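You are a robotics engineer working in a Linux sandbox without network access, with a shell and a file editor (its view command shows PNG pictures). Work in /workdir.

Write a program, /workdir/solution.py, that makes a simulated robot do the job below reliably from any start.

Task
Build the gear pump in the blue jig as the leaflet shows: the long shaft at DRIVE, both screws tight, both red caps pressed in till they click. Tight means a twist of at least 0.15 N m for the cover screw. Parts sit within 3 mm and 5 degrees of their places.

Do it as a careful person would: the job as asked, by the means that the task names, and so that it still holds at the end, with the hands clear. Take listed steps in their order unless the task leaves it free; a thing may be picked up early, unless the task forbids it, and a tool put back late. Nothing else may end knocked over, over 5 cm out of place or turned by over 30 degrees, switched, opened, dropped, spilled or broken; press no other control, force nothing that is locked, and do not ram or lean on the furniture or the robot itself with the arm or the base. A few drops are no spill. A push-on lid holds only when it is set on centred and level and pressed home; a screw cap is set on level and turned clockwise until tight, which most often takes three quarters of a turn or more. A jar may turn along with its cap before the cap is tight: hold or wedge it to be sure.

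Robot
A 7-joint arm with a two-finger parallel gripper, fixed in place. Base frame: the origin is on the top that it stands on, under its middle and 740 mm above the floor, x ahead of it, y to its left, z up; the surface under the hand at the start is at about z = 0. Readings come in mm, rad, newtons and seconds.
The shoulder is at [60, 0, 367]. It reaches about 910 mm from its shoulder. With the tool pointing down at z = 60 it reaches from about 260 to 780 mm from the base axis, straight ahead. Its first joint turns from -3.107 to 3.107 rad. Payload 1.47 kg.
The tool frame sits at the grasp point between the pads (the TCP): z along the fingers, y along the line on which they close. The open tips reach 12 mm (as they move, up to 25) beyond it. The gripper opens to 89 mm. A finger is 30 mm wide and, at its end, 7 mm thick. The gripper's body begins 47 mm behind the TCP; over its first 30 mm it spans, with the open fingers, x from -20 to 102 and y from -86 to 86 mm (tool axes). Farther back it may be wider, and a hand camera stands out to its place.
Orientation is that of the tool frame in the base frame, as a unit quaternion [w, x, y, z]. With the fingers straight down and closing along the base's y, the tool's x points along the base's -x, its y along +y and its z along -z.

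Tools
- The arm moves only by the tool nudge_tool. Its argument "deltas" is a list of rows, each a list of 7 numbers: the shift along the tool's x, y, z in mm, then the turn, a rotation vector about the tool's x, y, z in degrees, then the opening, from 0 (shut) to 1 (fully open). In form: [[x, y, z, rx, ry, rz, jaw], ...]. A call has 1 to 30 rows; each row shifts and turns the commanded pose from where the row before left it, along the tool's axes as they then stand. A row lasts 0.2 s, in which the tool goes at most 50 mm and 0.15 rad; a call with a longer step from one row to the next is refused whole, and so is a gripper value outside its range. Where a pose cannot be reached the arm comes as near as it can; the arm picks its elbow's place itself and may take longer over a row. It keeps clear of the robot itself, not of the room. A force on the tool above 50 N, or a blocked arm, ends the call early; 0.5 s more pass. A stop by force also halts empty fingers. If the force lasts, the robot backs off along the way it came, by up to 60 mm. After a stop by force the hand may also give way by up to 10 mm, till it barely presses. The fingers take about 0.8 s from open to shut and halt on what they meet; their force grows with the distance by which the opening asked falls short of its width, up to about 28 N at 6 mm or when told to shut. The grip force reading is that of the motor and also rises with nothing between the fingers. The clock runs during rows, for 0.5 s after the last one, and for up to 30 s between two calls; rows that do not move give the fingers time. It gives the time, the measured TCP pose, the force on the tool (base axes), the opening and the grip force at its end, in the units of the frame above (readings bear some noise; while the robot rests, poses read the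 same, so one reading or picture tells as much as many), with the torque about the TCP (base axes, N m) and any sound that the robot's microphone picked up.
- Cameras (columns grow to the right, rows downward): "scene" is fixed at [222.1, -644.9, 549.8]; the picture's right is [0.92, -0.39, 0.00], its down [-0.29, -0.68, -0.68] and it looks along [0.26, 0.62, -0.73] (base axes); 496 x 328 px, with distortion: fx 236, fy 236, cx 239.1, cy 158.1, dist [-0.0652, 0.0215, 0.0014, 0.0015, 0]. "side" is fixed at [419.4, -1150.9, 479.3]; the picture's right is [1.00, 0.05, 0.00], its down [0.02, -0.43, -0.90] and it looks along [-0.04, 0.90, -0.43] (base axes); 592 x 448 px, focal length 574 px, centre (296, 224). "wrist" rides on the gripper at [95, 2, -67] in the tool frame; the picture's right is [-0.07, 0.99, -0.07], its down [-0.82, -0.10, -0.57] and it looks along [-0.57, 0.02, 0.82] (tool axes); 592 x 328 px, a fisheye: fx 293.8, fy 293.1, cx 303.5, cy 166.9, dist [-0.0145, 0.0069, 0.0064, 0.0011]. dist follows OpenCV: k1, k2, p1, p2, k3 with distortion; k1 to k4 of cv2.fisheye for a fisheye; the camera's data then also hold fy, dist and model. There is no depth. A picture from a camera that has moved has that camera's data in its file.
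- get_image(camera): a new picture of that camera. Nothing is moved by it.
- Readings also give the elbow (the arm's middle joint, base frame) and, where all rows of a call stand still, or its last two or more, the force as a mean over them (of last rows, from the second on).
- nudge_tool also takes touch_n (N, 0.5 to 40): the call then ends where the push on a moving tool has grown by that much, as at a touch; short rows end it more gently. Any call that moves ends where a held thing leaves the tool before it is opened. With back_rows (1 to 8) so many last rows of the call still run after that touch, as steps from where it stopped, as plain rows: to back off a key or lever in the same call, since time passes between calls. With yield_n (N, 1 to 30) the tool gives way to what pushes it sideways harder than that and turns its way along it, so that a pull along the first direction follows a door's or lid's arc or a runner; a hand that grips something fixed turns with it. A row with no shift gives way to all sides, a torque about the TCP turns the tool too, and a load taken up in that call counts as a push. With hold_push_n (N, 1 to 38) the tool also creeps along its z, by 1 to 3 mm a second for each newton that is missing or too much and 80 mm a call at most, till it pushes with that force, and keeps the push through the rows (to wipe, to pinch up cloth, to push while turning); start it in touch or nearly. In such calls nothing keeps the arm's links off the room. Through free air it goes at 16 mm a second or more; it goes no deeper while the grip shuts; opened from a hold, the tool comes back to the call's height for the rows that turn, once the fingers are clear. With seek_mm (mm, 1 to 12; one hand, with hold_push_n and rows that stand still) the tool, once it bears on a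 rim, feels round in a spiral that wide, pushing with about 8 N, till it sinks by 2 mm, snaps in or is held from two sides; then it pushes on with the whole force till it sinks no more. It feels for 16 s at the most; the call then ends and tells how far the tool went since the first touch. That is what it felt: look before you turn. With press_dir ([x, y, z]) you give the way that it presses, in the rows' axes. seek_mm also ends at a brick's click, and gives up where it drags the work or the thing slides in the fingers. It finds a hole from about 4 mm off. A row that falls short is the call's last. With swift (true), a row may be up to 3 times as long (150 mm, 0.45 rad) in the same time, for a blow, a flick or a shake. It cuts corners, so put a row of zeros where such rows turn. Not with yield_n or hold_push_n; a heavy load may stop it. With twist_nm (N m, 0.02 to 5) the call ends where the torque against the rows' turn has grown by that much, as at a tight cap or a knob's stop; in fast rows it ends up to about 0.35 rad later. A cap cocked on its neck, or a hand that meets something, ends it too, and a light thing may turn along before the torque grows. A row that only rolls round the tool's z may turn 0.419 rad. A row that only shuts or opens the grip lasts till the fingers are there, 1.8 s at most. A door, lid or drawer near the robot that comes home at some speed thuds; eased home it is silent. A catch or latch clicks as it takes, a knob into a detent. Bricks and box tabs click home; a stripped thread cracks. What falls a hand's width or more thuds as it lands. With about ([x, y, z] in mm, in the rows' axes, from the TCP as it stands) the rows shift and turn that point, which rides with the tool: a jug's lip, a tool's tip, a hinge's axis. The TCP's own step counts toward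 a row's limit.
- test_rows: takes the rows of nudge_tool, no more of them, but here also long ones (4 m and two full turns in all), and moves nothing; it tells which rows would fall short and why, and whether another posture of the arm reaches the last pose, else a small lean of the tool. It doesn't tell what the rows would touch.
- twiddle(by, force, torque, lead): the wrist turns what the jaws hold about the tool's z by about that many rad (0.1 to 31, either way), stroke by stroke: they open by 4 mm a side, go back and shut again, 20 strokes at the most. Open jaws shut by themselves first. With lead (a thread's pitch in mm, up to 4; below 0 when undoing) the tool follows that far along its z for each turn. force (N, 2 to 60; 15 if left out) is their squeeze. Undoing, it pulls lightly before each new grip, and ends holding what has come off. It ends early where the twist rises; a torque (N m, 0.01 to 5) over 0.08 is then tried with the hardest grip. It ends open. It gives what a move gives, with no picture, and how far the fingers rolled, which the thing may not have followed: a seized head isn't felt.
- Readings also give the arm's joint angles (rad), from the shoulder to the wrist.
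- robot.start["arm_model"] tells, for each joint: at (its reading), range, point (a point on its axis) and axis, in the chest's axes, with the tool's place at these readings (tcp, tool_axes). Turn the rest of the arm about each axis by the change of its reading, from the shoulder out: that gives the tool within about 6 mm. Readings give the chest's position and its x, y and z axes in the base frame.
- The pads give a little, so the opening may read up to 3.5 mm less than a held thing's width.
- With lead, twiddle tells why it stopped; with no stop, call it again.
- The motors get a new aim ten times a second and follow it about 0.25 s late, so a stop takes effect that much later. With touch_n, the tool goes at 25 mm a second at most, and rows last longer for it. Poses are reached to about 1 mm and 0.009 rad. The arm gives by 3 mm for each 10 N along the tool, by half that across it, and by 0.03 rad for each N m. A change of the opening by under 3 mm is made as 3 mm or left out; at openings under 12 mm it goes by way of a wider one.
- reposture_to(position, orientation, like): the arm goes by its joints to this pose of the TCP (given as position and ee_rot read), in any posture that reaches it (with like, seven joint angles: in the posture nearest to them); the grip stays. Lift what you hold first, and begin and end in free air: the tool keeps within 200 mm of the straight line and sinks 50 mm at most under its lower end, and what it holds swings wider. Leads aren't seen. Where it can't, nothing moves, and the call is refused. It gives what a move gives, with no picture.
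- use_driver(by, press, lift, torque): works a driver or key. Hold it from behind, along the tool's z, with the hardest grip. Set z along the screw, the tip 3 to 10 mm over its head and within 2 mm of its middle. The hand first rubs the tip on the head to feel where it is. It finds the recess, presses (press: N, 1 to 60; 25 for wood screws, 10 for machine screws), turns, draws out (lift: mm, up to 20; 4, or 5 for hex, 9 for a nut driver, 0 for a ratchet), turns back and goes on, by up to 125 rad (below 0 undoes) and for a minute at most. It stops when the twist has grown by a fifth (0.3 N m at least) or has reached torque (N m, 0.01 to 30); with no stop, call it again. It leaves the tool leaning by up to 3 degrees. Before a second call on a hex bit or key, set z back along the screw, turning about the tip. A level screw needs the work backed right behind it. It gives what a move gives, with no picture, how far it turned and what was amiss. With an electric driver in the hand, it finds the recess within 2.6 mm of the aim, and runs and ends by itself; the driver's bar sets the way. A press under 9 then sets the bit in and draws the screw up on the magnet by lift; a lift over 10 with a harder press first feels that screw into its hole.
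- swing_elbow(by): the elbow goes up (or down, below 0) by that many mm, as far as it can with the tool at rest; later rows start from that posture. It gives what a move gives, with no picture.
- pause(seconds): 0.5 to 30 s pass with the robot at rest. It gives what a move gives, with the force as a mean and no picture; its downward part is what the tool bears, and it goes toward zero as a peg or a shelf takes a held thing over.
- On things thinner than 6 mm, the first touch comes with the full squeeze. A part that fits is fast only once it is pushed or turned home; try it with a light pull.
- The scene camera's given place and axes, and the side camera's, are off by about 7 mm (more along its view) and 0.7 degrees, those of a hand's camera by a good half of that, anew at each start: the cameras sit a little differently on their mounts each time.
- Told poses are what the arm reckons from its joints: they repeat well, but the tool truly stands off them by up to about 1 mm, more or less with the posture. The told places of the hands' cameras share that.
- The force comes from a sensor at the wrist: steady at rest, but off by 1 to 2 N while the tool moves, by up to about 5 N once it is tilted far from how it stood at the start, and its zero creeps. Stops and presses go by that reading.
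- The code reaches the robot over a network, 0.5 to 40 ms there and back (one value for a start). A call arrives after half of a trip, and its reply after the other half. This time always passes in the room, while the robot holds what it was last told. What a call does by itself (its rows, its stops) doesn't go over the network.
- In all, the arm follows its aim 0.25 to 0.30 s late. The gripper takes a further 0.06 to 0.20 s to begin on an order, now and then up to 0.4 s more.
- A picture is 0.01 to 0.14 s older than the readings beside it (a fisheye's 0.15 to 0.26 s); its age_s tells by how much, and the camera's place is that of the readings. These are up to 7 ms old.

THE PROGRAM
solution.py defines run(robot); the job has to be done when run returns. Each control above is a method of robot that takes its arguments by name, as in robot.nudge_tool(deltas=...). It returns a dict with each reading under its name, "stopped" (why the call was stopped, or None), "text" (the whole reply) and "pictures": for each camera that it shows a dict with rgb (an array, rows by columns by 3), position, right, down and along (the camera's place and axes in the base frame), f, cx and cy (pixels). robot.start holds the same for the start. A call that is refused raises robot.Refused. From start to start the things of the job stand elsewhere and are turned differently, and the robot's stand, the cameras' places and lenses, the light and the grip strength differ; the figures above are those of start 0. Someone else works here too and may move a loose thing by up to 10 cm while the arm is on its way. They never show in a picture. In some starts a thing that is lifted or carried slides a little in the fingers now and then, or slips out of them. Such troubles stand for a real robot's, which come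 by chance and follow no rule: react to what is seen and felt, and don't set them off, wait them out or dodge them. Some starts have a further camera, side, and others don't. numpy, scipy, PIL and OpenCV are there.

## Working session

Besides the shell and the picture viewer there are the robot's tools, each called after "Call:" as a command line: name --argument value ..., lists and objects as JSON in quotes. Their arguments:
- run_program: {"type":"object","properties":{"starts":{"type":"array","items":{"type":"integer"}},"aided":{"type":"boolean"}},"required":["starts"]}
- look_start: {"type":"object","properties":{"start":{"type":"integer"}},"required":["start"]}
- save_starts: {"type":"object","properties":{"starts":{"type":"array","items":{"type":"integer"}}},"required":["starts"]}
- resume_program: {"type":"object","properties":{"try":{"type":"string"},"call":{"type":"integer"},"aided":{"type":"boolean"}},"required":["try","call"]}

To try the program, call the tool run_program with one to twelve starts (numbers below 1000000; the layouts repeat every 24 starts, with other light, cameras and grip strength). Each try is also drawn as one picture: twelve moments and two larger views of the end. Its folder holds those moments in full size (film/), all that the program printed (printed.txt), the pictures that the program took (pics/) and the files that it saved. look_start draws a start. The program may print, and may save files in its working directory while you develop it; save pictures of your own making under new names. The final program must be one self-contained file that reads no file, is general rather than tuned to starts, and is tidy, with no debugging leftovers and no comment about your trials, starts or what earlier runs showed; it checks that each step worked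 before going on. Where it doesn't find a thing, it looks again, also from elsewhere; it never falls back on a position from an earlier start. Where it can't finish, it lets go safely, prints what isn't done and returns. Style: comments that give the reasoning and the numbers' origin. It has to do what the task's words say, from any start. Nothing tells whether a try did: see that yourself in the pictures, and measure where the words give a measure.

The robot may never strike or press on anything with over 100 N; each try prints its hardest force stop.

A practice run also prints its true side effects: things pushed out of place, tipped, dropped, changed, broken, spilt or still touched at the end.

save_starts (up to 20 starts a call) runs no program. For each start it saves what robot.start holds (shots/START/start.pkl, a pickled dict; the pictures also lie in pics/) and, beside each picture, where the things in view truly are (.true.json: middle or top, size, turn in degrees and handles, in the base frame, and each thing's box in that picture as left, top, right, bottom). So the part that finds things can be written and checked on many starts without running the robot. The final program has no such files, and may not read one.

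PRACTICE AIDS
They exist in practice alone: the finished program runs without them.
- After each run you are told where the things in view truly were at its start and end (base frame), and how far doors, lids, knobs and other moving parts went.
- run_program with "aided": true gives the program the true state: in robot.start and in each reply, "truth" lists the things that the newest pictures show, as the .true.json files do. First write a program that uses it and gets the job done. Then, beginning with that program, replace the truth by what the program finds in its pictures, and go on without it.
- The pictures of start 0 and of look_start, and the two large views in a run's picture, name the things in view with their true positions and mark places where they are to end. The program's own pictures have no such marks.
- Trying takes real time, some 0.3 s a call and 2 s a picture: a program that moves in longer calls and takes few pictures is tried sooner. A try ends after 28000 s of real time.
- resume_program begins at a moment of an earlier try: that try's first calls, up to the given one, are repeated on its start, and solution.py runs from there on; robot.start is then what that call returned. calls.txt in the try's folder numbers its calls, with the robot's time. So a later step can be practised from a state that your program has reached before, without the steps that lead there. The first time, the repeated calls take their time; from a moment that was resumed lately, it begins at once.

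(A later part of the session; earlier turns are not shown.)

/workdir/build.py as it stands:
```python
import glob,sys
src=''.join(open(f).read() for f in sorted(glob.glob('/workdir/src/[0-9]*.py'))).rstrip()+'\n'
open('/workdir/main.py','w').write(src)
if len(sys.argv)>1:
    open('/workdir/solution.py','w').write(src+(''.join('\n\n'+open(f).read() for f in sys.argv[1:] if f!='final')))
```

Call:
resume_program --try "057_start109" --call 281 --aided false

```text
start 109: the program ran to its end; ended at 631 s after 173 calls; force stops 0; side effects: none; picture: runs/067_start109/film.png
truly, at the start (base frame, mm): pump end plate middle [342.0, 84.0, 3.0], turned 112.0 degrees; pump housing middle [205.0, -173.0, 3.0], turned 98.0 degrees; drive gear middle [382.0, -342.0, 7.0], turned 128.0 degrees; idler gear middle [324.0, -481.0, 10.0], turned -27.0 degrees; pump cover middle [255.0, -350.0, 3.0], turned 136.0 degrees; bearing bush middle [237.0, -264.0, 1.0], turned -159.0 degrees; pump dowel middle [430.0, -364.0, 19.0], turned -45.0 degrees; bearing bush middle [475.0, -354.0, 1.0], turned -106.0 degrees; pump dowel middle [461.0, -395.0, 19.0], turned -45.0 degrees; cover screw middle [462.0, -443.0, -1.0], turned -167.0 degrees; cover screw middle [545.0, -540.0, -1.0], turned 148.0 degrees; port cap middle [461.0, -211.0, 2.0], turned 17.0 degrees; port cap middle [508.0, -222.0, 2.0], turned -159.0 degrees; yellow hex key middle [604.0, -402.0, 56.0], turned -45.0 degrees; leaflet middle [636.0, -97.0, 126.0], turned -50.0 degrees
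truly, at the end (base frame, mm): pump end plate middle [330.0, -238.0, 13.0], turned 135.0 degrees; pump housing middle [205.0, -173.0, 3.0], turned 98.0 degrees; drive gear middle [382.0, -342.0, 7.0], turned 128.0 degrees; idler gear middle [324.0, -481.0, 10.0], turned -27.0 degrees; pump cover middle [255.0, -350.0, 3.0], turned 136.0 degrees; bearing bush middle [321.0, -229.0, 15.0], turned -142.0 degrees; pump dowel middle [296.0, -226.0, 29.0], turned -51.0 degrees; bearing bush middle [339.0, -247.0, 15.0], turned 169.0 degrees; pump dowel middle [365.0, -250.0, 29.0], turned 34.0 degrees; cover screw middle [462.0, -443.0, -1.0], turned -167.0 degrees; cover screw middle [545.0, -540.0, -1.0], turned 148.0 degrees; port cap middle [461.0, -211.0, 2.0], turned 17.0 degrees; port cap middle [508.0, -222.0, 2.0], turned -159.0 degrees; yellow hex key middle [604.0, -402.0, 56.0], turned -45.0 degrees; leaflet middle [636.0, -97.0, 126.0], turned -50.0 degrees
[22] dowel: it is not in its seat (felt -3.8 mm off its height)
[59] dowel: the jaws shut to 0.0 mm instead of 10.0
[76] dowel: it does not seem to be where it was
[120] dowel: it does not seem to be where it was
[173] in
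```

```bash
cd /workdir; python3 build.py final; grep -v "travel\|picture\|settle\|LOST$" runs/067_start109/log.txt | sed 's/ T -\?[0-9].* w / w /' | cut -c1-130 | sed -n 12,90p
```

```text
  17  415.9    fit/secure/tamp/move [34.2 16.7 90.2] F [ 0.6 -0.2  0.2] w 0.0 
  17  415.9 TAMP dowel -3.8
  22  421.1 PUMP True [-0.4 -0.3 -0.4 -0.1] slid [-0.3 -0.3] q 0.79
  22  421.1 PRINT dowel: it is not in its seat (felt -3.8 mm off its height)
  42  444.2 RECOGNISE 5 views 3s dowel [16.  13.7 26.1] T63 ev2.0
  50  458.1 RECOGNISE 2 views 3s dowel [18.5 14.2 24.7] T68 ev2.8
  50  458.1 MOVE dowel 2s seat=None pick h12 l-2 place h-34 l-70 w10.0 open20.0 short-0.0 top in tool [ 8.6  0.  16.4] [-10. 130. 
  55  468.2    fit/advance/take/grasp/move [ 7. 21. 76.] F [ 0.3 -0.1  0.5] w 20.0 
  56  470.2    fit/advance/take/grasp/feel/move [ 7.7 16.4 48.8] F [0.2 0.  0.4] w 20.0 
  57  471.3    fit/advance/take/grasp/jaws [ 9.  16.7 52.1] F [-0.6  0.3  8.6] w 0.0 
  58  473.0    fit/advance/take/grasp/jaws [ 8.5 16.9 52.1] F [ 0.2 -0.2  0.3] w 20.0 
  59  475.0    fit/advance/take/withdraw/move [ 8.1 16.1 69.5] F [0.1 0.  0.4] w 20.0 
  59  475.0 PRINT dowel: the jaws shut to 0.0 mm instead of 10.0
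  69  485.8 RECOGNISE 2 views 3s dowel [11.1  1.1 23. ] T90 ev2.0
  69  485.8 MOVE dowel 4s seat=None pick h-166 l13 place h180 l-77 w10.0 open20.0 short0.2 top in tool [10.5 -0.  22.5] [-10. 130.
  76  499.7    fit/advance/take/withdraw/move [26.9  4.8 72. ] F [0.1 0.2 0.6] w 20.0 
  76  499.7 PRINT dowel: it does not seem to be where it was
  85  508.9 RECOGNISE 2 views 2s dowel [20.7  5.2 23. ] T90 ev2.5
  85  508.9 MOVE dowel 2s seat=None pick h-167 l6 place h-0 l-84 w10.0 open20.0 short-0.0 top in tool [-5.  -0.  23.1] [-80. 150. 
  92  520.8    fit/advance/take/grasp/feel/move [48.4 11.9 45.9] F [-0.2  0.   0.5] w 20.0 
  93  522.0    fit/advance/take/grasp/jaws [48.5 11.8 46. ] F [-0.3  0.   0.9] w 9.6 
  94  524.0    fit/advance/take/withdraw/move [49.  12.  70.7] F [0.  0.1 0.1] w 9.6 
 100  532.3    fit/advance/lay_down/move [-57.1 149.6  64.7] F [0.1 0.1 0.4] w 9.6 
 101  535.8    fit/advance/lay_down/feel/move [-57.2 149.7  40. ] F [0.2 0.1 1.2] w 9.6 stopped in row 15: the force on the tool c
 102  536.8    fit/advance/lay_down/let_go/jaws [-57.2 149.7  40. ] F [0.2 0.  0.8] w 17.6 
 103  538.3    fit/advance/lay_down/let_go/move [-56.6 149.5  85.4] F [-0.1  0.1  0.4] w 17.6 
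 114  557.5 RECOGNISE 2 views 0s dowel [-79.8 149.7  11. ] T-0 ev2.2
 114  557.5 MOVE dowel 1s seat=(33, 16, 4) pick h159 l0 place h140 l0 w10.0 open20.0 short3.7 top in tool [-0.   0.  -5.2] [32.7 1
 120  567.5    fit/advance/take/withdraw/move [-79.6 149.9  68.9] F [ 0.  -0.1  0.2] w 20.0 
 120  567.5 PRINT dowel: it does not seem to be where it was
 130  578.5 RECOGNISE 2 views 0s dowel [-80.1 151.1  11. ] T0 ev2.4
 130  578.5 MOVE dowel 0s seat=(33, 16, 4) pick h-46 l-0 place h-71 l0 w10.0 open20.0 short3.7 top in tool [-0.   0.  -5.2] [32.7 
 135  585.2    fit/advance/take/grasp/feel/move [-80.6 151.1  25.9] F [-0.2 -0.1  0.2] w 20.0 
 136  586.4    fit/advance/take/grasp/jaws [-80.8 151.6  25.9] F [0.  0.  0.3] w 10.0 
 137  588.4    fit/advance/take/withdraw/move [-80.8 151.6  52.2] F [-0.1 -0.1 -0.1] w 10.0 
 141  592.6 PUMP True [ 0.2 -0.  -0.2  0.2] slid [0.3 0.2] q 0.82
 142  593.6    fit/advance/insert/lower/move [32.8 15.9 77.3] F [-0.1  0.2 -0.3] w 10.0 
 143  595.4    fit/advance/insert/lower/feel/move [33.2 16.7 56.8] F [0.  0.2 0. ] w 10.0 
 146  599.6    fit/advance/insert/lower/feel/move [32.7 17.  51.7] F [-0.9  0.7  3.1] w 10.0 
 147  600.6    fit/advance/insert/lower/feel/move [32.6 16.9 51.6] F [-0.1 -0.1  0.1] w 10.0 stopped in row 2: the force on the to
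 148  601.8    fit/advance/insert/lower/press/ease [32.8 17.2 51.5] F [0.8 1.2 8.5] w 10.0 
 149  602.9    fit/advance/insert/lower/press/ease [32.1 16.9 49.2] F [ 1.5 -1.4  9.3] w 10.0 
 150  604.1    fit/advance/insert/lower/press/ease [32.2 16.8 48.7] F [-1.   0.2 19. ] w 10.0 
 151  605.3    fit/advance/insert/lower/press/ease [32.2 16.8 48.7] F [-0.7  0.3 18.8] w 10.0 
 152  606.5    fit/advance/insert/lower/press/ease [32.1 16.9 48.7] F [0.  0.3 0.5] w 10.0 
 152  606.5 LOWERED dowel calls 11 off [ 0.8 -0.3 -5.1  0.2  0.2 -0.2]
 153  607.7    fit/advance/insert/let_go/jaws [32.1 16.9 48.6] F [-0.2  0.   0.2] w 17.6 
 154  609.2    fit/advance/insert/let_go/move [32.2 16.7 93.5] F [0.2 0.2 0. ] w 17.6 
 156  612.4    fit/secure/tamp/feel/move [33.8 16.9 79.8] F [ 0.3 -0.1  0.6] w 0.0 stopped in row 5: the force on the tool changed
 157  613.6    fit/secure/tamp/press/ease [33.8 16.6 79.7] F [0.5 0.9 8.2] w 0.0 
 158  614.8    fit/secure/tamp/press/ease [33.1 16.9 79.5] F [-0.3  0.1 16.3] w 0.0 
 159  615.9    fit/secure/tamp/press/ease [32.3 16.4 77.1] F [ 0.6 -0.4 19.8] w 0.0 
 160  617.1    fit/secure/tamp/press/ease [32.4 17.2 76.2] F [ 0.1  0.1 25.8] w 0.0 
 161  618.3    fit/secure/tamp/press/ease [32.1 16.9 72.8] F [ 0.7 -0.6 26.8] w 0.0 
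 162  619.5    fit/secure/tamp/press/ease [32.5 16.9 70.5] F [ 1.4  0.1 32. ] w 0.0 
 163  620.7    fit/secure/tamp/press/ease [32.6 17.1 70.5] F [ 0.8 -0.4 38. ] w 0.0 
 164  621.8    fit/secure/tamp/press/ease [33.1 17.  70.4] F [-0.7  0.2 45.2] w 0.0 
 165  623.0    fit/secure/tamp/press/ease [34.7 17.3 70.8] F [-0.1  0.2  0.6] w 0.0 
 166  624.2    fit/secure/tamp/press/ease [34.7 17.3 70.8] F [ 1.3 -0.8  7.4] w 0.0 
 167  625.4    fit/secure/tamp/press/ease [34.8 17.3 70.7] F [-0.2 -0.9 16.2] w 0.0 
 168  626.6    fit/secure/tamp/press/ease [35.8 17.3 71.7] F [-0.4  0.   0.3] w 0.0 
 169  627.5    fit/secure/tamp/move [32.7 16.5 89.5] F [-0.1 -0.3  0.2] w 0.0 
 169  627.5 TAMP dowel 0.2
 173  631.1 PUMP True [-0.5 -0.7 -1.1 -0.2] slid [-0.4 -0.7] q 0.83
 173  631.1 PRINT in
```

```bash
cd /workdir; python3 build.py final; python3 lint.py; cp solution.py v/solution_068.py; wc -l solution.py; python3 -c "import ast;ast.parse(open('solution.py').read())"; grep -n -i -E "debug|trial|start [0-9]|earlier run|open\(" solution.py | head
```

```text
unused local edges 187 {'held', 'eye'}
unused local swatches 190 {'eye'}
unused local yaws 193 {'tilt'}
unused local resting 196 {'tilt'}
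unused local section_edges 236 {'above'}
unused local edges 321 {'held'}
unused local swatches 328 {'eye'}
551 self.sounds += " ".join(line for line in reply.get("text", "").splitlines() if line.startswith("heard"))
948 def misses(trial):
951 pose, camera = model.poses(trial, view)
955 values = least_squares(lambda trial: np.r_[misses(trial) * weights, 0.3 * (trial - start) / spread],
2027 starts, ends = np.moveaxis(rods[order], 2, 0)
2028 poses = (shift(*np.moveaxis(starts, -1, 0)) @ spin("z", bearing(ends - starts) - bearing(rod[1] - rod[0]))
2365 # The handle starts 27 mm above the pads' end, and 13 mm at the tip is a lean of 7 degrees.
2769 solution.py
948:        def misses(trial):
951:                pose, camera = model.poses(trial, view)
955:        values = least_squares(lambda trial: np.r_[misses(trial) * weights, 0.3 * (trial - start) / spread],
```

Call:
run_program --starts '[110,111,112,114,115,116,118,119,120,121]'

```text
start 110: the program ran to its end; ended at 1507 s after 999 calls; force stops 0; side effects: none; picture: runs/068_start110/film.png
truly, at the start (base frame, mm): pump end plate middle [200.0, -214.0, 1.0], turned -129.0 degrees; pump housing middle [212.0, -371.0, 1.0], turned 142.0 degrees; drive gear middle [375.0, -542.0, 26.0], turned 116.0 degrees; idler gear middle [363.0, -681.0, 13.0], turned 129.0 degrees; pump cover middle [61.0, -288.0, 0.0], turned 131.0 degrees; bearing bush middle [300.0, -472.0, -1.0], turned 178.0 degrees; pump dowel middle [392.0, -486.0, 17.0], turned -51.0 degrees; bearing bush middle [420.0, -302.0, -1.0], turned 102.0 degrees; pump dowel middle [419.0, -520.0, 17.0], turned -51.0 degrees; cover screw middle [419.0, -578.0, -3.0], turned -174.0 degrees; cover screw middle [564.0,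 -649.0, -3.0], turned -4.0 degrees; port cap middle [479.0, -379.0, 0.0], turned -162.0 degrees; port cap middle [435.0, -470.0, 0.0], turned 49.0 degrees; leaflet middle [551.0, -167.0, 124.0], turned -34.0 degrees; yellow hex key middle [560.0, -544.0, 54.0], turned -51.0 degrees
truly, at the end (base frame, mm): pump end plate middle [307.0, -349.0, 11.0], turned -52.0 degrees; pump housing middle [307.0, -349.0, 29.0], turned 128.0 degrees; drive gear middle [299.0, -339.0, 42.0], turned 155.0 degrees; idler gear middle [315.0, -359.0, 29.0], turned 157.0 degrees; pump cover middle [307.0, -349.0, 46.0], turned -52.0 degrees; bearing bush middle [315.0, -359.0, 13.0], turned -174.0 degrees; pump dowel middle [274.0, -333.0, 27.0], turned -47.0 degrees; bearing bush middle [299.0, -339.0, 13.0], turned 88.0 degrees; pump dowel middle [340.0, -365.0, 27.0], turned -52.0 degrees; cover screw middle [315.0, -385.0, 38.0], turned -140.0 degrees; cover screw middle [299.0, -313.0, 38.0], turned 67.0 degrees; port cap middle [294.0, -360.0, 56.0], turned -142.0 degrees; port cap middle [321.0, -338.0, 56.0], turned -35.0 degrees; leaflet middle [551.0, -167.0, 124.0], turned -34.0 degrees; yellow hex key middle [561.0, -544.0, 54.0], turned -51.0 degrees
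bush: it does not seem to be where it was
The pump is built.

start 111: the program ran to its end; ended at 1447 s after 967 calls; force stops 1, the hardest at 50 N; side effects: none; picture: runs/068_start111/film.png
truly, at the start (base frame, mm): pump end plate middle [259.0, -130.0, 1.0], turned 86.0 degrees; pump housing middle [185.0, -270.0, 1.0], turned -30.0 degrees; drive gear middle [248.0, -490.0, 26.0], turned -99.0 degrees; idler gear middle [356.0, -589.0, 13.0], turned -166.0 degrees; pump cover middle [402.0, -271.0, 1.0], turned 149.0 degrees; bearing bush middle [211.0, -431.0, -1.0], turned 68.0 degrees; pump dowel middle [419.0, -441.0, 17.0], turned -42.0 degrees; bearing bush middle [250.0, -349.0, -1.0], turned -73.0 degrees; pump dowel middle [452.0, -470.0, 17.0], turned -42.0 degrees; cover screw middle [425.0, -618.0, -3.0], turned 180.0 degrees; cover screw middle [593.0, -610.0, -3.0], turned 0.0 degrees; port cap middle [419.0, -364.0, 0.0], turned -49.0 degrees; port cap middle [295.0, -424.0, 0.0], turned -40.0 degrees; leaflet middle [554.0, -94.0, 125.0], turned -55.0 degrees; yellow hex key middle [595.0, -471.0, 54.0], turned -42.0 degrees
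truly, at the end (base frame, mm): pump end plate middle [315.0, -319.0, 11.0], turned 138.0 degrees; pump housing middle [314.0, -319.0, 29.0], turned -42.0 degrees; drive gear middle [305.0, -310.0, 42.0], turned -51.0 degrees; idler gear middle [324.0, -327.0, 29.0], turned -123.0 degrees; pump cover middle [314.0, -319.0, 47.0], turned -42.0 degrees; bearing bush middle [324.0, -327.0, 14.0], turned 88.0 degrees; pump dowel middle [279.0, -309.0, 28.0], turned -42.0 degrees; bearing bush middle [305.0, -310.0, 13.0], turned -2.0 degrees; pump dowel middle [350.0, -329.0, 27.0], turned -40.0 degrees; cover screw middle [328.0, -353.0, 38.0], turned -126.0 degrees; cover screw middle [301.0, -285.0, 38.0], turned 0.0 degrees; port cap middle [326.0, -306.0, 57.0], turned -46.0 degrees; port cap middle [303.0, -332.0, 56.0], turned -132.0 degrees; leaflet middle [554.0, -94.0, 125.0], turned -55.0 degrees; yellow hex key middle [595.0, -471.0, 54.0], turned -43.0 degrees
The pump is built.

start 112: the program ran to its end; ended at 1555 s after 1002 calls; force stops 1, the hardest at 50 N; side effects: none; picture: runs/068_start112/film.png
truly, at the start (base frame, mm): pump end plate middle [181.0, -130.0, 3.0], turned 151.0 degrees; pump housing middle [195.0, -326.0, 3.0], turned -36.0 degrees; drive gear middle [348.0, -554.0, 6.0], turned 138.0 degrees; idler gear middle [465.0, -519.0, 21.0], turned -40.0 degrees; pump cover middle [275.0, -399.0, 3.0], turned 71.0 degrees; bearing bush middle [313.0, -205.0, 1.0], turned -148.0 degrees; pump dowel middle [468.0, -404.0, 19.0], turned -40.0 degrees; bearing bush middle [306.0, -141.0, 1.0], turned 9.0 degrees; pump dowel middle [502.0, -432.0, 19.0], turned -40.0 degrees; cover screw middle [553.0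, -423.0, -1.0], turned 44.0 degrees; cover screw middle [572.0, -567.0, -1.0], turned -74.0 degrees; port cap middle [559.0, -249.0, 2.0], turned 61.0 degrees; port cap middle [614.0, -287.0, 2.0], turned 137.0 degrees; leaflet middle [631.0, -100.0, 127.0], turned -35.0 degrees
truly, at the end (base frame, mm): pump end plate middle [359.0, -287.0, 13.0], turned 140.0 degrees; pump housing middle [359.0, -287.0, 31.0], turned -41.0 degrees; drive gear middle [350.0, -279.0, 44.0], turned -162.0 degrees; idler gear middle [369.0, -295.0, 31.0], turned -12.0 degrees; pump cover middle [359.0, -288.0, 49.0], turned -41.0 degrees; bearing bush middle [349.0, -279.0, 15.0], turned -157.0 degrees; pump dowel middle [324.0, -278.0, 29.0], turned -40.0 degrees; bearing bush middle [368.0, -295.0, 15.0], turned -1.0 degrees; pump dowel middle [394.0, -297.0, 29.0], turned -30.0 degrees; cover screw middle [374.0, -321.0, 40.0], turned -160.0 degrees; cover screw middle [344.0, -254.0, 40.0], turned 81.0 degrees; port cap middle [348.0, -301.0, 58.0], turned -131.0 degrees; port cap middle [371.0, -274.0, 58.0], turned -2.0 degrees; leaflet middle [631.0, -100.0, 127.0], turned -35.0 degrees; yellow hex key middle [645.0, -428.0, 56.0], turned -39.0 degrees
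The pump is built.

start 114: the program ran to its end; ended at 1520 s after 982 calls; force stops 0; side effects: none; picture: runs/068_start114/film.png
truly, at the start (base frame, mm): pump end plate middle [450.0, -152.0, 3.0], turned -63.0 degrees; pump housing middle [316.0, -85.0, 3.0], turned -133.0 degrees; drive gear middle [322.0, -397.0, 28.0], turned 37.0 degrees; idler gear middle [387.0, -550.0, 8.0], turned -42.0 degrees; pump cover middle [250.0, -323.0, 2.0], turned 132.0 degrees; bearing bush middle [191.0, -110.0, 1.0], turned 139.0 degrees; pump dowel middle [439.0, -395.0, 19.0], turned -48.0 degrees; bearing bush middle [190.0, -239.0, 1.0], turned 17.0 degrees; pump dowel middle [468.0, -428.0, 19.0], turned -48.0 degrees; cover screw middle [417.0, -347.0, -1.0], turned -114.0 degrees; cover screw middle [573.0, -513.0, -1.0], turned 2.0 degrees; port cap middle [501.0, -329.0, 12.0], turned -48.0 degrees; port cap middle [535.0, -434.0, 2.0], turned 58.0 degrees
truly, at the end (base frame, mm): pump end plate middle [349.0, -263.0, 13.0], turned -49.0 degrees; pump housing middle [349.0, -263.0, 31.0], turned 131.0 degrees; drive gear middle [340.0, -253.0, 44.0], turned 58.0 degrees; idler gear middle [357.0, -272.0, 31.0], turned 76.0 degrees; pump cover middle [349.0, -263.0, 48.0], turned -49.0 degrees; bearing bush middle [357.0, -272.0, 15.0], turned 128.0 degrees; pump dowel middle [315.0, -249.0, 29.0], turned -50.0 degrees; bearing bush middle [340.0, -253.0, 15.0], turned 32.0 degrees; pump dowel middle [382.0, -277.0, 29.0], turned -39.0 degrees; cover screw middle [358.0, -298.0, 40.0], turned -132.0 degrees; cover screw middle [339.0, -228.0, 40.0], turned 68.0 degrees; port cap middle [362.0, -252.0, 58.0], turned -8.0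 degrees; port cap middle [335.0, -275.0, 58.0], turned -149.0 degrees; yellow hex key middle [610.0, -446.0, 56.0], turned -49.0 degrees; leaflet middle [644.0, -103.0, 126.0], turned -41.0 degrees
The pump is built.

start 115: the program ran to its end; ended at 1433 s after 956 calls; force stops 0; side effects: none; picture: runs/068_start115/film.png
truly, at the start (base frame, mm): pump end plate middle [303.0, -196.0, 8.0], turned 176.0 degrees; pump housing middle [178.0, -380.0, 8.0], turned -136.0 degrees; drive gear middle [215.0, -527.0, 33.0], turned -77.0 degrees; idler gear middle [402.0, -615.0, 20.0], turned -45.0 degrees; pump cover middle [118.0, -256.0, 8.0], turned 75.0 degrees; bearing bush middle [226.0, -458.0, 6.0], turned 9.0 degrees; pump dowel middle [340.0, -424.0, 24.0], turned -49.0 degrees; bearing bush middle [36.0, -312.0, 6.0], turned 77.0 degrees; pump dowel middle [368.0, -457.0, 24.0], turned -49.0 degrees; cover screw middle [332.0, -493.0, 4.0], turned -99.0 degrees; cover screw middle [407.0, -552.0, 4.0], turned -140.0 degrees; port cap middle [419.0, -241.0, 7.0], turned 115.0 degrees; port cap middle [366.0, -409.0, 7.0], turned 169.0 degrees
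truly, at the end (base frame, mm): pump end plate middle [250.0, -290.0, 18.0], turned 130.0 degrees; pump housing middle [250.0, -290.0, 36.0], turned -49.0 degrees; drive gear middle [242.0, -281.0, 49.0], turned -27.0 degrees; idler gear middle [258.0, -299.0, 36.0], turned -17.0 degrees; pump cover middle [250.0, -290.0, 54.0], turned -49.0 degrees; bearing bush middle [259.0, -300.0, 20.0], turned 10.0 degrees; pump dowel middle [217.0, -275.0, 34.0], turned -49.0 degrees; bearing bush middle [242.0, -281.0, 20.0], turned 117.0 degrees; pump dowel middle [284.0, -305.0, 35.0], turned -50.0 degrees; cover screw middle [260.0, -326.0, 45.0], turned -163.0 degrees; cover screw middle [241.0, -255.0, 45.0], turned 96.0 degrees; port cap middle [237.0, -301.0, 63.0], turned -138.0 degrees; port cap middle [264.0, -278.0, 63.0], turned 7.0 degrees; leaflet middle [443.0, -65.0, 132.0], turned -48.0 degrees; yellow hex key middle [510.0, -476.0, 61.0], turned -49.0 degrees
The pump is built.

start 116: the program ran to its end; ended at 1380 s after 917 calls; force stops 0; side effects: none; picture: runs/068_start116/film.png
truly, at the start (base frame, mm): pump end plate middle [202.0, -384.0, 4.0], turned 52.0 degrees; pump housing middle [126.0, -323.0, 4.0], turned 65.0 degrees; drive gear middle [331.0, -400.0, 28.0], turned -94.0 degrees; idler gear middle [412.0, -591.0, 15.0], turned 22.0 degrees; pump cover middle [373.0, -176.0, 3.0], turned -33.0 degrees; bearing bush middle [391.0, -357.0, 2.0], turned -164.0 degrees; pump dowel middle [437.0, -406.0, 20.0], turned -41.0 degrees; bearing bush middle [245.0, -114.0, 2.0], turned 90.0 degrees; pump dowel middle [470.0, -434.0, 20.0], turned -41.0 degrees; cover screw middle [573.0, -313.0, 0.0], turned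 16.0 degrees; cover screw middle [537.0, -492.0, 23.0], turned -41.0 degrees; port cap middle [442.0, -234.0, 3.0], turned -118.0 degrees; port cap middle [504.0, -238.0, 3.0], turned 32.0 degrees; leaflet middle [557.0, -58.0, 127.0], turned -49.0 degrees
truly, at the end (base frame, mm): pump end plate middle [329.0, -287.0, 14.0], turned 139.0 degrees; pump housing middle [329.0, -287.0, 32.0], turned 139.0 degrees; drive gear middle [320.0, -278.0, 44.0], turned -56.0 degrees; idler gear middle [338.0, -295.0, 31.0], turned 61.0 degrees; pump cover middle [329.0, -287.0, 49.0], turned -42.0 degrees; bearing bush middle [320.0, -278.0, 16.0], turned -166.0 degrees; pump dowel middle [294.0, -277.0, 30.0], turned -35.0 degrees; bearing bush middle [338.0, -295.0, 16.0], turned 109.0 degrees; pump dowel middle [364.0, -297.0, 30.0], turned -38.0 degrees; cover screw middle [315.0, -253.0, 41.0], turned 102.0 degrees; cover screw middle [343.0, -320.0, 41.0], turned -35.0 degrees; port cap middle [317.0, -300.0, 59.0], turned -132.0 degrees; port cap middle [341.0, -274.0, 59.0], turned -15.0 degrees; leaflet middle [557.0, -58.0, 127.0], turned -49.0 degrees; yellow hex key middle [613.0, -433.0, 57.0], turned -41.0 degrees
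The pump is built.

start 118: the program ran to its end; ended at 1586 s after 1014 calls; force stops 0; side effects: none; picture: runs/068_start118/film.png
truly, at the start (base frame, mm): pump end plate middle [204.0, -271.0, 7.0], turned 89.0 degrees; pump housing middle [351.0, -101.0, 7.0], turned -140.0 degrees; drive gear middle [242.0, -367.0, 32.0], turned 74.0 degrees; idler gear middle [312.0, -476.0, 19.0], turned -56.0 degrees; pump cover middle [243.0, -80.0, 6.0], turned -143.0 degrees; bearing bush middle [369.0, -342.0, 5.0], turned 106.0 degrees; pump dowel middle [417.0, -378.0, 23.0], turned -51.0 degrees; bearing bush middle [383.0, -202.0, 5.0], turned -122.0 degrees; pump dowel middle [445.0, -412.0, 23.0], turned -51.0 degrees; cover screw middle [499.0, -431.0, 3.0], turned -106.0 degrees; cover screw middle [350.0, -550.0, 3.0], turned -95.0 degrees; port cap middle [407.0, -334.0, 6.0], turned 89.0 degrees; port cap middle [461.0, -216.0, 6.0], turned 155.0 degrees; leaflet middle [605.0, -76.0, 130.0], turned -57.0 degrees
truly, at the end (base frame, mm): pump end plate middle [332.0, -242.0, 17.0], turned 129.0 degrees; pump housing middle [332.0, -242.0, 35.0], turned 129.0 degrees; drive gear middle [324.0, -232.0, 48.0], turned 117.0 degrees; idler gear middle [339.0, -251.0, 35.0], turned -19.0 degrees; pump cover middle [332.0, -242.0, 52.0], turned -51.0 degrees; bearing bush middle [340.0, -251.0, 19.0], turned 126.0 degrees; pump dowel middle [299.0, -226.0, 33.0], turned -47.0 degrees; bearing bush middle [324.0, -232.0, 19.0], turned 157.0 degrees; pump dowel middle [365.0, -257.0, 33.0], turned -46.0 degrees; cover screw middle [340.0, -277.0, 44.0], turned 19.0 degrees; cover screw middle [324.0, -206.0, 44.0], turned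 111.0 degrees; port cap middle [345.0, -231.0, 62.0], turned -15.0 degrees; port cap middle [318.0, -253.0, 62.0], turned -91.0 degrees; yellow hex key middle [586.0, -435.0, 60.0], turned -51.0 degrees; leaflet middle [605.0, -76.0, 130.0], turned -57.0 degrees
housing: it does not seem to be where it was
cover: it does not seem to be where it was
cap: it does not seem to be where it was
The pump is built.

start 119: the program ran to its end; ended at 1587 s after 1050 calls; force stops 0; side effects: none; picture: runs/068_start119/film.png
truly, at the start (base frame, mm): pump end plate middle [401.0, -167.0, 3.0], turned 169.0 degrees; pump housing middle [240.0, -203.0, 3.0], turned 161.0 degrees; drive gear middle [323.0, -493.0, 28.0], turned 175.0 degrees; idler gear middle [430.0, -547.0, 15.0], turned 83.0 degrees; pump cover middle [276.0, -401.0, 3.0], turned 171.0 degrees; bearing bush middle [332.0, -331.0, 1.0], turned -159.0 degrees; pump dowel middle [464.0, -385.0, 19.0], turned -43.0 degrees; bearing bush middle [560.0, -273.0, 1.0], turned 100.0 degrees; pump dowel middle [497.0, -415.0, 19.0], turned -43.0 degrees; cover screw middle [517.0, -570.0, -1.0], turned -142.0 degrees; cover screw middle [479.0, -612.0, -1.0], turned -58.0 degrees; port cap middle [499.0, -235.0, 2.0], turned -37.0 degrees; port cap middle [510.0, -350.0, 2.0], turned -79.0 degrees
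truly, at the end (base frame, mm): pump end plate middle [361.0, -262.0, 13.0], turned 137.0 degrees; pump housing middle [361.0, -262.0, 31.0], turned 137.0 degrees; drive gear middle [352.0, -254.0, 44.0], turned -140.0 degrees; idler gear middle [370.0, -271.0, 31.0], turned 106.0 degrees; pump cover middle [361.0, -262.0, 49.0], turned -43.0 degrees; bearing bush middle [352.0, -253.0, 15.0], turned -150.0 degrees; pump dowel middle [326.0, -251.0, 29.0], turned -47.0 degrees; bearing bush middle [370.0, -270.0, 16.0], turned 83.0 degrees; pump dowel middle [396.0, -273.0, 29.0], turned -44.0 degrees; cover screw middle [374.0, -296.0, 40.0], turned -163.0 degrees; cover screw middle [348.0, -228.0, 40.0], turned 75.0 degrees; port cap middle [349.0, -275.0, 58.0], turned -133.0 degrees; port cap middle [373.0, -249.0, 59.0], turned -14.0 degrees; leaflet middle [555.0, -45.0, 127.0], turned -49.0 degrees; yellow hex key middle [640.0, -417.0, 56.0], turned -42.0 degrees
idler gear: it hangs 15.4 mm above its seat
The pump is built.

start 120: the program ran to its end; ended at 1391 s after 929 calls; force stops 0; side effects: none; picture: runs/068_start120/film.png
truly, at the start (base frame, mm): pump end plate middle [342.0, -153.0, 9.0], turned 149.0 degrees; pump housing middle [196.0, -393.0, 9.0], turned -89.0 degrees; drive gear middle [283.0, -495.0, 34.0], turned 156.0 degrees; idler gear middle [419.0, -570.0, 27.0], turned -46.0 degrees; pump cover middle [159.0, -193.0, 9.0], turned -30.0 degrees; bearing bush middle [317.0, -226.0, 7.0], turned 28.0 degrees; pump dowel middle [435.0, -456.0, 25.0], turned -46.0 degrees; bearing bush middle [330.0, -565.0, 7.0], turned -9.0 degrees; pump dowel middle [466.0, -488.0, 25.0], turned -46.0 degrees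; cover screw middle [445.0, -400.0, 5.0], turned -140.0 degrees; cover screw middle [480.0, -621.0, 5.0], turned 113.0 degrees; port cap middle [425.0, -273.0, 8.0], turned 129.0 degrees; port cap middle [525.0, -420.0, 18.0], turned -46.0 degrees; leaflet middle [598.0, -152.0, 132.0], turned -40.0 degrees; yellow hex key middle [608.0, -500.0, 62.0], turned -46.0 degrees
truly, at the end (base frame, mm): pump end plate middle [340.0, -327.0, 19.0], turned 133.0 degrees; pump housing middle [340.0, -328.0, 37.0], turned -47.0 degrees; drive gear middle [331.0, -318.0, 50.0], turned -157.0 degrees; idler gear middle [348.0, -337.0, 37.0], turned -25.0 degrees; pump cover middle [340.0, -327.0, 55.0], turned -48.0 degrees; bearing bush middle [331.0, -318.0, 21.0], turned 58.0 degrees; pump dowel middle [306.0, -314.0, 35.0], turned -47.0 degrees; bearing bush middle [348.0, -337.0, 21.0], turned 6.0 degrees; pump dowel middle [374.0, -341.0, 35.0], turned -43.0 degrees; cover screw middle [351.0, -363.0, 46.0], turned -137.0 degrees; cover screw middle [329.0, -292.0, 46.0], turned 63.0 degrees; port cap middle [327.0, -339.0, 64.0], turned -138.0 degrees; port cap middle [353.0, -316.0, 64.0], turned -22.0 degrees; leaflet middle [598.0, -152.0, 132.0], turned -40.0 degrees; yellow hex key middle [607.0, -500.0, 62.0], turned -46.0 degrees
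cover: the part slipped out of the fingers
screw: the part slipped out of the fingers
The pump is built.

start 121: the program ran to its end; ended at 1621 s after 1074 calls; force stops 0; side effects: none; picture: runs/068_start121/film.png
truly, at the start (base frame, mm): pump end plate middle [433.0, -114.0, 1.0], turned 156.0 degrees; pump housing middle [525.0, 79.0, 1.0], turned -176.0 degrees; drive gear middle [541.0, -123.0, 26.0], turned -73.0 degrees; idler gear middle [756.0, -62.0, 7.0], turned -44.0 degrees; pump cover middle [367.0, 58.0, 1.0], turned 82.0 degrees; bearing bush middle [343.0, -97.0, -1.0], turned 104.0 degrees; pump dowel middle [628.0, -18.0, 17.0], turned 0.0 degrees; bearing bush middle [344.0, -51.0, -1.0], turned 93.0 degrees; pump dowel middle [672.0, -18.0, 17.0], turned 0.0 degrees; cover screw middle [721.0, 118.0, -3.0], turned -98.0 degrees; cover screw middle [827.0, -106.0, -3.0], turned 22.0 degrees; port cap middle [609.0, 31.0, 0.0], turned -22.0 degrees; port cap middle [650.0, 25.0, 0.0], turned -131.0 degrees; leaflet middle [583.0, 289.0, 125.0], turned 3.0 degrees; yellow hex key middle [779.0, 76.0, 54.0], turned 0.0 degrees
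truly, at the end (base frame, mm): pump end plate middle [469.0, 2.0, 11.0], turned 179.0 degrees; pump housing middle [469.0, 1.0, 29.0], turned 179.0 degrees; drive gear middle [457.0, 2.0, 42.0], turned -30.0 degrees; idler gear middle [482.0, 1.0, 29.0], turned 9.0 degrees; pump cover middle [469.0, 2.0, 47.0], turned -1.0 degrees; bearing bush middle [481.0, 2.0, 13.0], turned 122.0 degrees; pump dowel middle [436.0, -14.0, 27.0], turned 0.0 degrees; bearing bush middle [456.0, 2.0, 13.0], turned 100.0 degrees; pump dowel middle [502.0, 17.0, 27.0], turned -4.0 degrees; cover screw middle [502.0, -15.0, 38.0], turned -84.0 degrees; cover screw middle [436.0, 18.0, 38.0], turned 117.0 degrees; port cap middle [469.0, -16.0, 56.0], turned -103.0 degrees; port cap middle [470.0, 19.0, 57.0], turned 50.0 degrees; leaflet middle [583.0, 289.0, 125.0], turned 3.0 degrees; yellow hex key middle [779.0, 76.0, 54.0], turned 0.0 degrees
cover: it does not seem to be where it was
The pump is built.
```

```bash
cd /workdir; ls runs/068_start111; for s in 111 112; do echo == $s; grep -n -i -E "force|stopp" runs/068_start$s/calls.txt | head -10; done; head -5 runs/068_start111/calls.txt | cut -c1-300; tail -30 runs/068_start111/calls.txt | cut -c1-260
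```

```text
calls.txt
film
film.png
pics
printed.txt
solution.py
== 111
== 112
1 3.6 s reposture_to
2 4.5 s nudge_tool
3 5.3 s nudge_tool
4 5.3 s get_image
5 7.3 s reposture_to
937 1409.6 s reposture_to
938 1411.9 s reposture_to
939 1413.0 s nudge_tool
940 1413.8 s nudge_tool
941 1413.8 s get_image
942 1414.8 s nudge_tool
943 1417.3 s nudge_tool
944 1418.2 s nudge_tool
945 1420.4 s nudge_tool
946 1421.3 s nudge_tool
947 1422.5 s nudge_tool
948 1423.4 s nudge_tool
949 1424.9 s nudge_tool
950 1426.4 s nudge_tool
951 1428.5 s reposture_to
952 1430.6 s reposture_to
953 1431.8 s nudge_tool
954 1434.1 s nudge_tool
955 1435.3 s nudge_tool
956 1436.4 s nudge_tool
957 1437.5 s nudge_tool
958 1438.7 s nudge_tool
959 1439.8 s nudge_tool
960 1440.8 s nudge_tool
961 1443.2 s reposture_to
962 1444.1 s nudge_tool
963 1444.8 s nudge_tool
964 1444.9 s get_image
965 1446.1 s nudge_tool
966 1447.4 s nudge_tool
```

View /workdir/runs/068_start111/film.png

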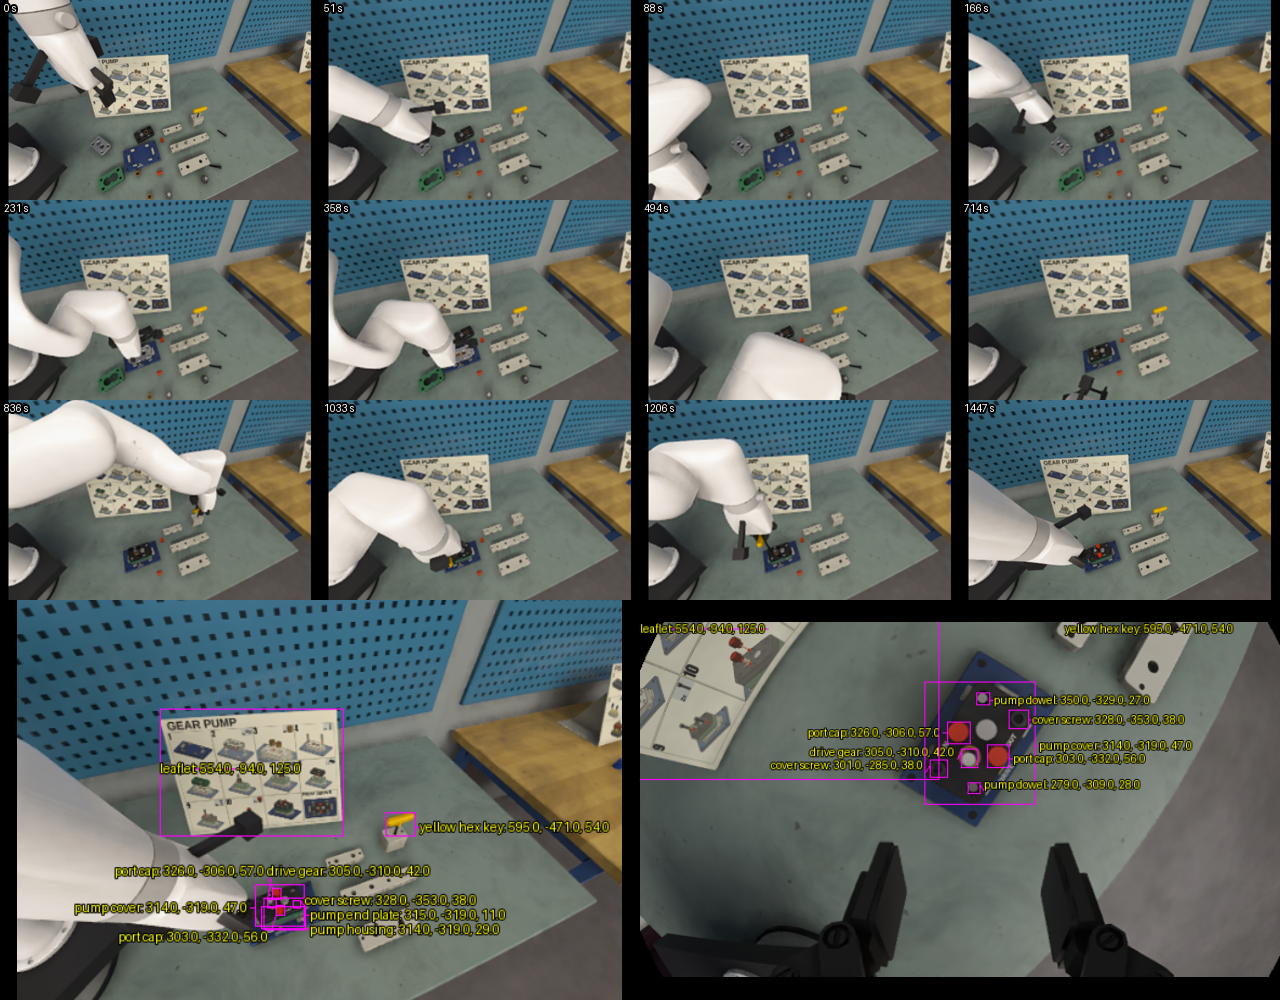

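View /workdir/runs/068_start120/film.png

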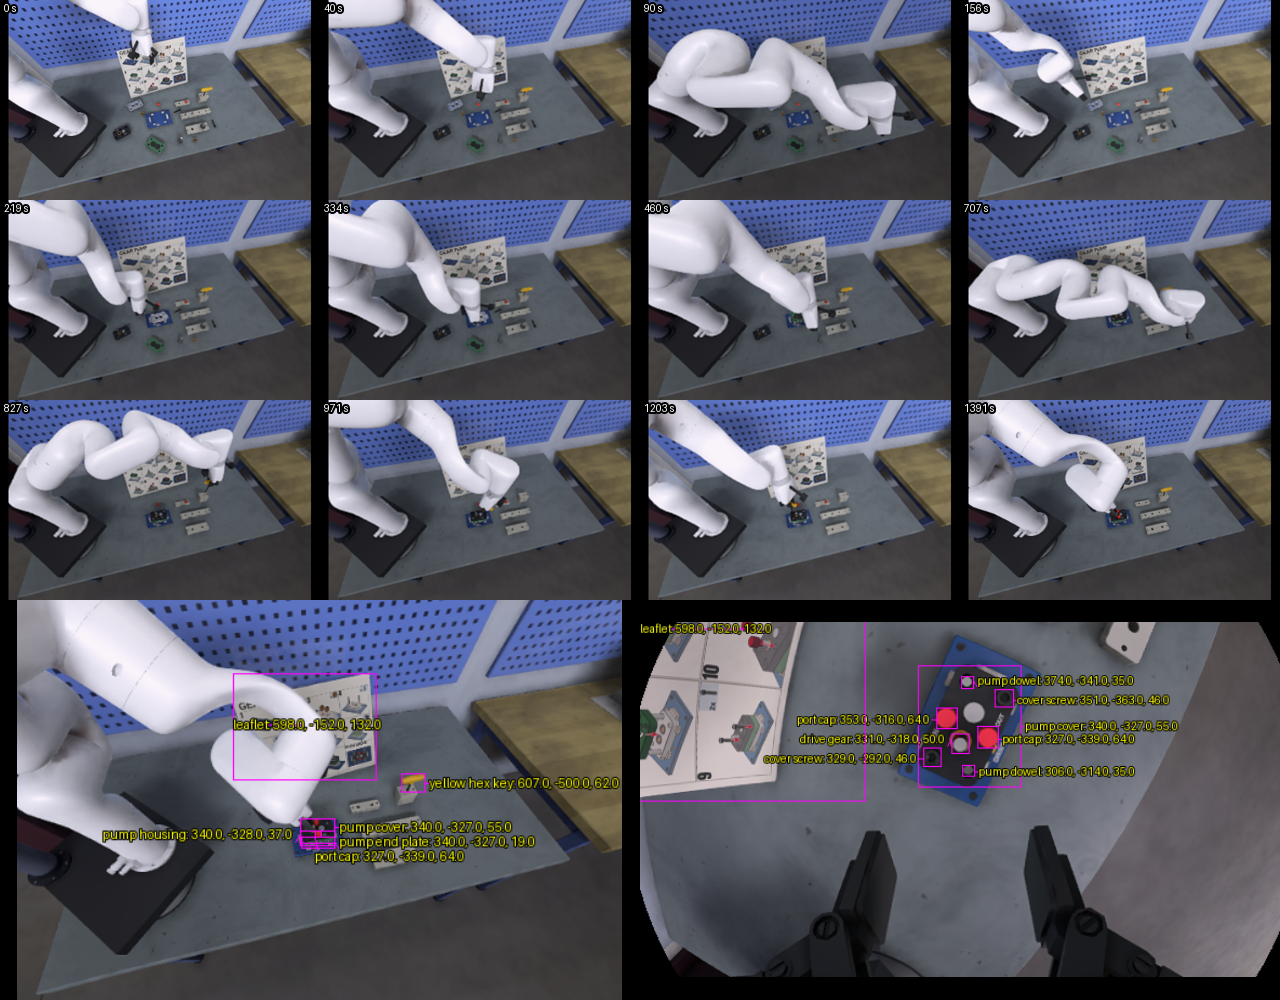

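```bash
cd /workdir; cat > t90.py <<'E'
import glob, cv2, numpy as np
tiles=[]
for d in sorted(glob.glob('runs/068_start*')):
    f=sorted(glob.glob(d+'/pics/*wrist.png'), key=lambda p:int(p.split('/')[-1].split('_')[0]))[-1]
    im=cv2.imread(f)[20:328,150:460]
    im=cv2.resize(im,None,fx=1.25,fy=1.25,interpolation=cv2.INTER_CUBIC)
    cv2.putText(im,d[-3:],(5,22),0,0.7,(0,255,255),2)
    tiles.append(im)
cv2.imwrite('v/end068.png',np.vstack([np.hstack(tiles[:5]),np.hstack(tiles[5:])]))
E
python3 t90.py; cmp solution.py runs/068_start111/solution.py && echo same; grep -n "def " src/10_job.py; for s in 110 111 112 114; do echo == $s; tail -75 runs/068_start$s/calls.txt | awk '{printf "%s:%.1f%s ", $1, $2-p, substr($4,1,1); p=$2} END{print ""}'; done
```

```text
same
27:    def __init__(self, robot):
36:    def bench(self):
39:    def persist(self, action, what, attempts=3):
48:    def build(self):
56:    def fit(self, step):
65:    def advance(self, part, step):
77:    def make_room(self, part):
88:    def clear_hand(self):
103:    def choose_move(self, part, step):
124:    def seat_goals(self, step):
140:    def resting_goals(self, kind, pose):
154:    def secure(self, step):
175:    def tamp(self, step):
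195:    def tighten_screws(self):
221:    def put_key_back(self):
231:    def retire(self):
244:def run(robot):
== 110
924:1408.4n 925:1.2n 926:1.9n 927:1.8n 928:2.4r 929:2.3r 930:0.9n 931:0.8n 932:0.0g 933:1.0n 934:2.5n 935:2.1n 936:1.0n 937:1.1n 938:1.1n 939:1.6n 940:1.3n 941:2.9r 942:1.1n 943:2.4n 944:1.1n 945:1.2n 946:1.1n 947:1.1n 948:1.0n 949:1.8r 950:0.9n 951:0.8n 952:0.0g 953:1.5r 954:1.0n 955:0.7n 956:0.0g 957:3.0r 958:0.9n 959:0.7n 960:0.1g 961:2.7r 962:1.1n 963:0.9n 964:0.7n 965:0.0g 966:2.5n 967:0.9n 968:1.2n 969:1.9n 970:1.8n 971:1.8r 972:1.7r 973:1.1n 974:0.8n 975:0.0g 976:1.0n 977:2.5n 978:2.1n 979:1.3n 980:1.1n 981:1.0n 982:1.5n 983:1.5n 984:2.3r 985:2.3r 986:1.1n 987:2.4n 988:1.1n 989:1.2n 990:1.1n 991:0.9n 992:2.2r 993:2.2r 994:0.9n 995:0.7n 996:0.1g 997:1.2n 998:1.3n 
== 111
892:1343.4n 893:1.5n 894:1.3n 895:1.1n 896:1.3n 897:1.3n 898:1.5n 899:1.3n 900:1.7r 901:1.9r 902:1.1n 903:2.4n 904:1.2n 905:1.1n 906:1.1n 907:1.2n 908:1.1n 909:1.0n 910:2.1r 911:2.1r 912:0.9n 913:0.8n 914:0.0g 915:1.9r 916:1.7r 917:2.7r 918:0.9n 919:0.8n 920:0.0g 921:3.5r 922:0.9n 923:0.7n 924:0.1g 925:6.1r 926:1.0n 927:0.9n 928:0.9n 929:0.8n 930:0.0g 931:2.4n 932:1.0n 933:1.1n 934:1.9n 935:1.7n 936:4.0r 937:2.2r 938:2.3r 939:1.1n 940:0.8n 941:0.0g 942:1.0n 943:2.5n 944:0.9n 945:2.2n 946:0.9n 947:1.2n 948:0.9n 949:1.5n 950:1.5n 951:2.1r 952:2.1r 953:1.2n 954:2.3n 955:1.2n 956:1.1n 957:1.1n 958:1.2n 959:1.1n 960:1.0n 961:2.4r 962:0.9n 963:0.7n 964:0.1g 965:1.2n 966:1.3n 
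== 112
928:1447.4n 929:1.8n 930:1.2n 931:1.4n 932:1.6n 933:1.2n 934:1.2n 935:1.2n 936:1.2n 937:1.4n 938:1.2n 939:1.6n 940:1.3n 941:4.5r 942:1.2n 943:2.4n 944:1.2n 945:1.2n 946:1.1n 947:1.2n 948:1.1n 949:1.9r 950:1.0n 951:0.8n 952:0.1g 953:3.8r 954:1.0n 955:0.8n 956:0.1g 957:3.0r 958:1.0n 959:0.8n 960:0.1g 961:4.8r 962:1.0n 963:1.0n 964:1.0n 965:0.8n 966:0.0g 967:2.4n 968:1.0n 969:1.0n 970:2.0n 971:2.0n 972:3.3r 973:3.3r 974:1.2n 975:0.8n 976:0.0g 977:1.0n 978:2.6n 979:1.0n 980:1.0n 981:2.2n 982:1.0n 983:1.2n 984:1.6n 985:1.6n 986:2.3r 987:2.4r 988:1.2n 989:2.4n 990:1.2n 991:1.2n 992:1.2n 993:1.2n 994:1.2n 995:1.0n 996:2.2r 997:2.2r 998:1.0n 999:0.7n 1000:0.1g 1001:1.2n 1002:1.5n 
== 114
908:1418.4n 909:0.7n 910:0.0g 911:2.5r 912:1.0n 913:0.7n 914:0.1g 915:2.9n 916:2.8r 917:1.1n 918:1.0n 919:0.7n 920:0.0g 921:2.5n 922:1.0n 923:1.1n 924:2.0n 925:1.3n 926:2.0r 927:1.0n 928:0.9n 929:3.6n 930:1.1n 931:1.6n 932:2.4r 933:1.4n 934:0.8n 935:0.0g 936:4.0r 937:0.9n 938:0.8n 939:0.0g 940:3.3r 941:0.9n 942:0.8n 943:0.0g 944:2.5n 945:0.9n 946:1.1n 947:2.0n 948:1.7n 949:2.5r 950:2.3r 951:1.0n 952:0.7n 953:0.1g 954:0.9n 955:2.6n 956:0.9n 957:1.0n 958:2.0n 959:1.1n 960:1.2n 961:1.1n 962:1.2n 963:1.4n 964:1.6n 965:1.5n 966:2.4r 967:2.3r 968:1.2n 969:2.3n 970:1.2n 971:1.2n 972:1.1n 973:1.2n 974:1.1n 975:0.9n 976:2.2r 977:2.0r 978:1.0n 979:0.7n 980:0.1g 981:1.2n 982:1.5n 
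```

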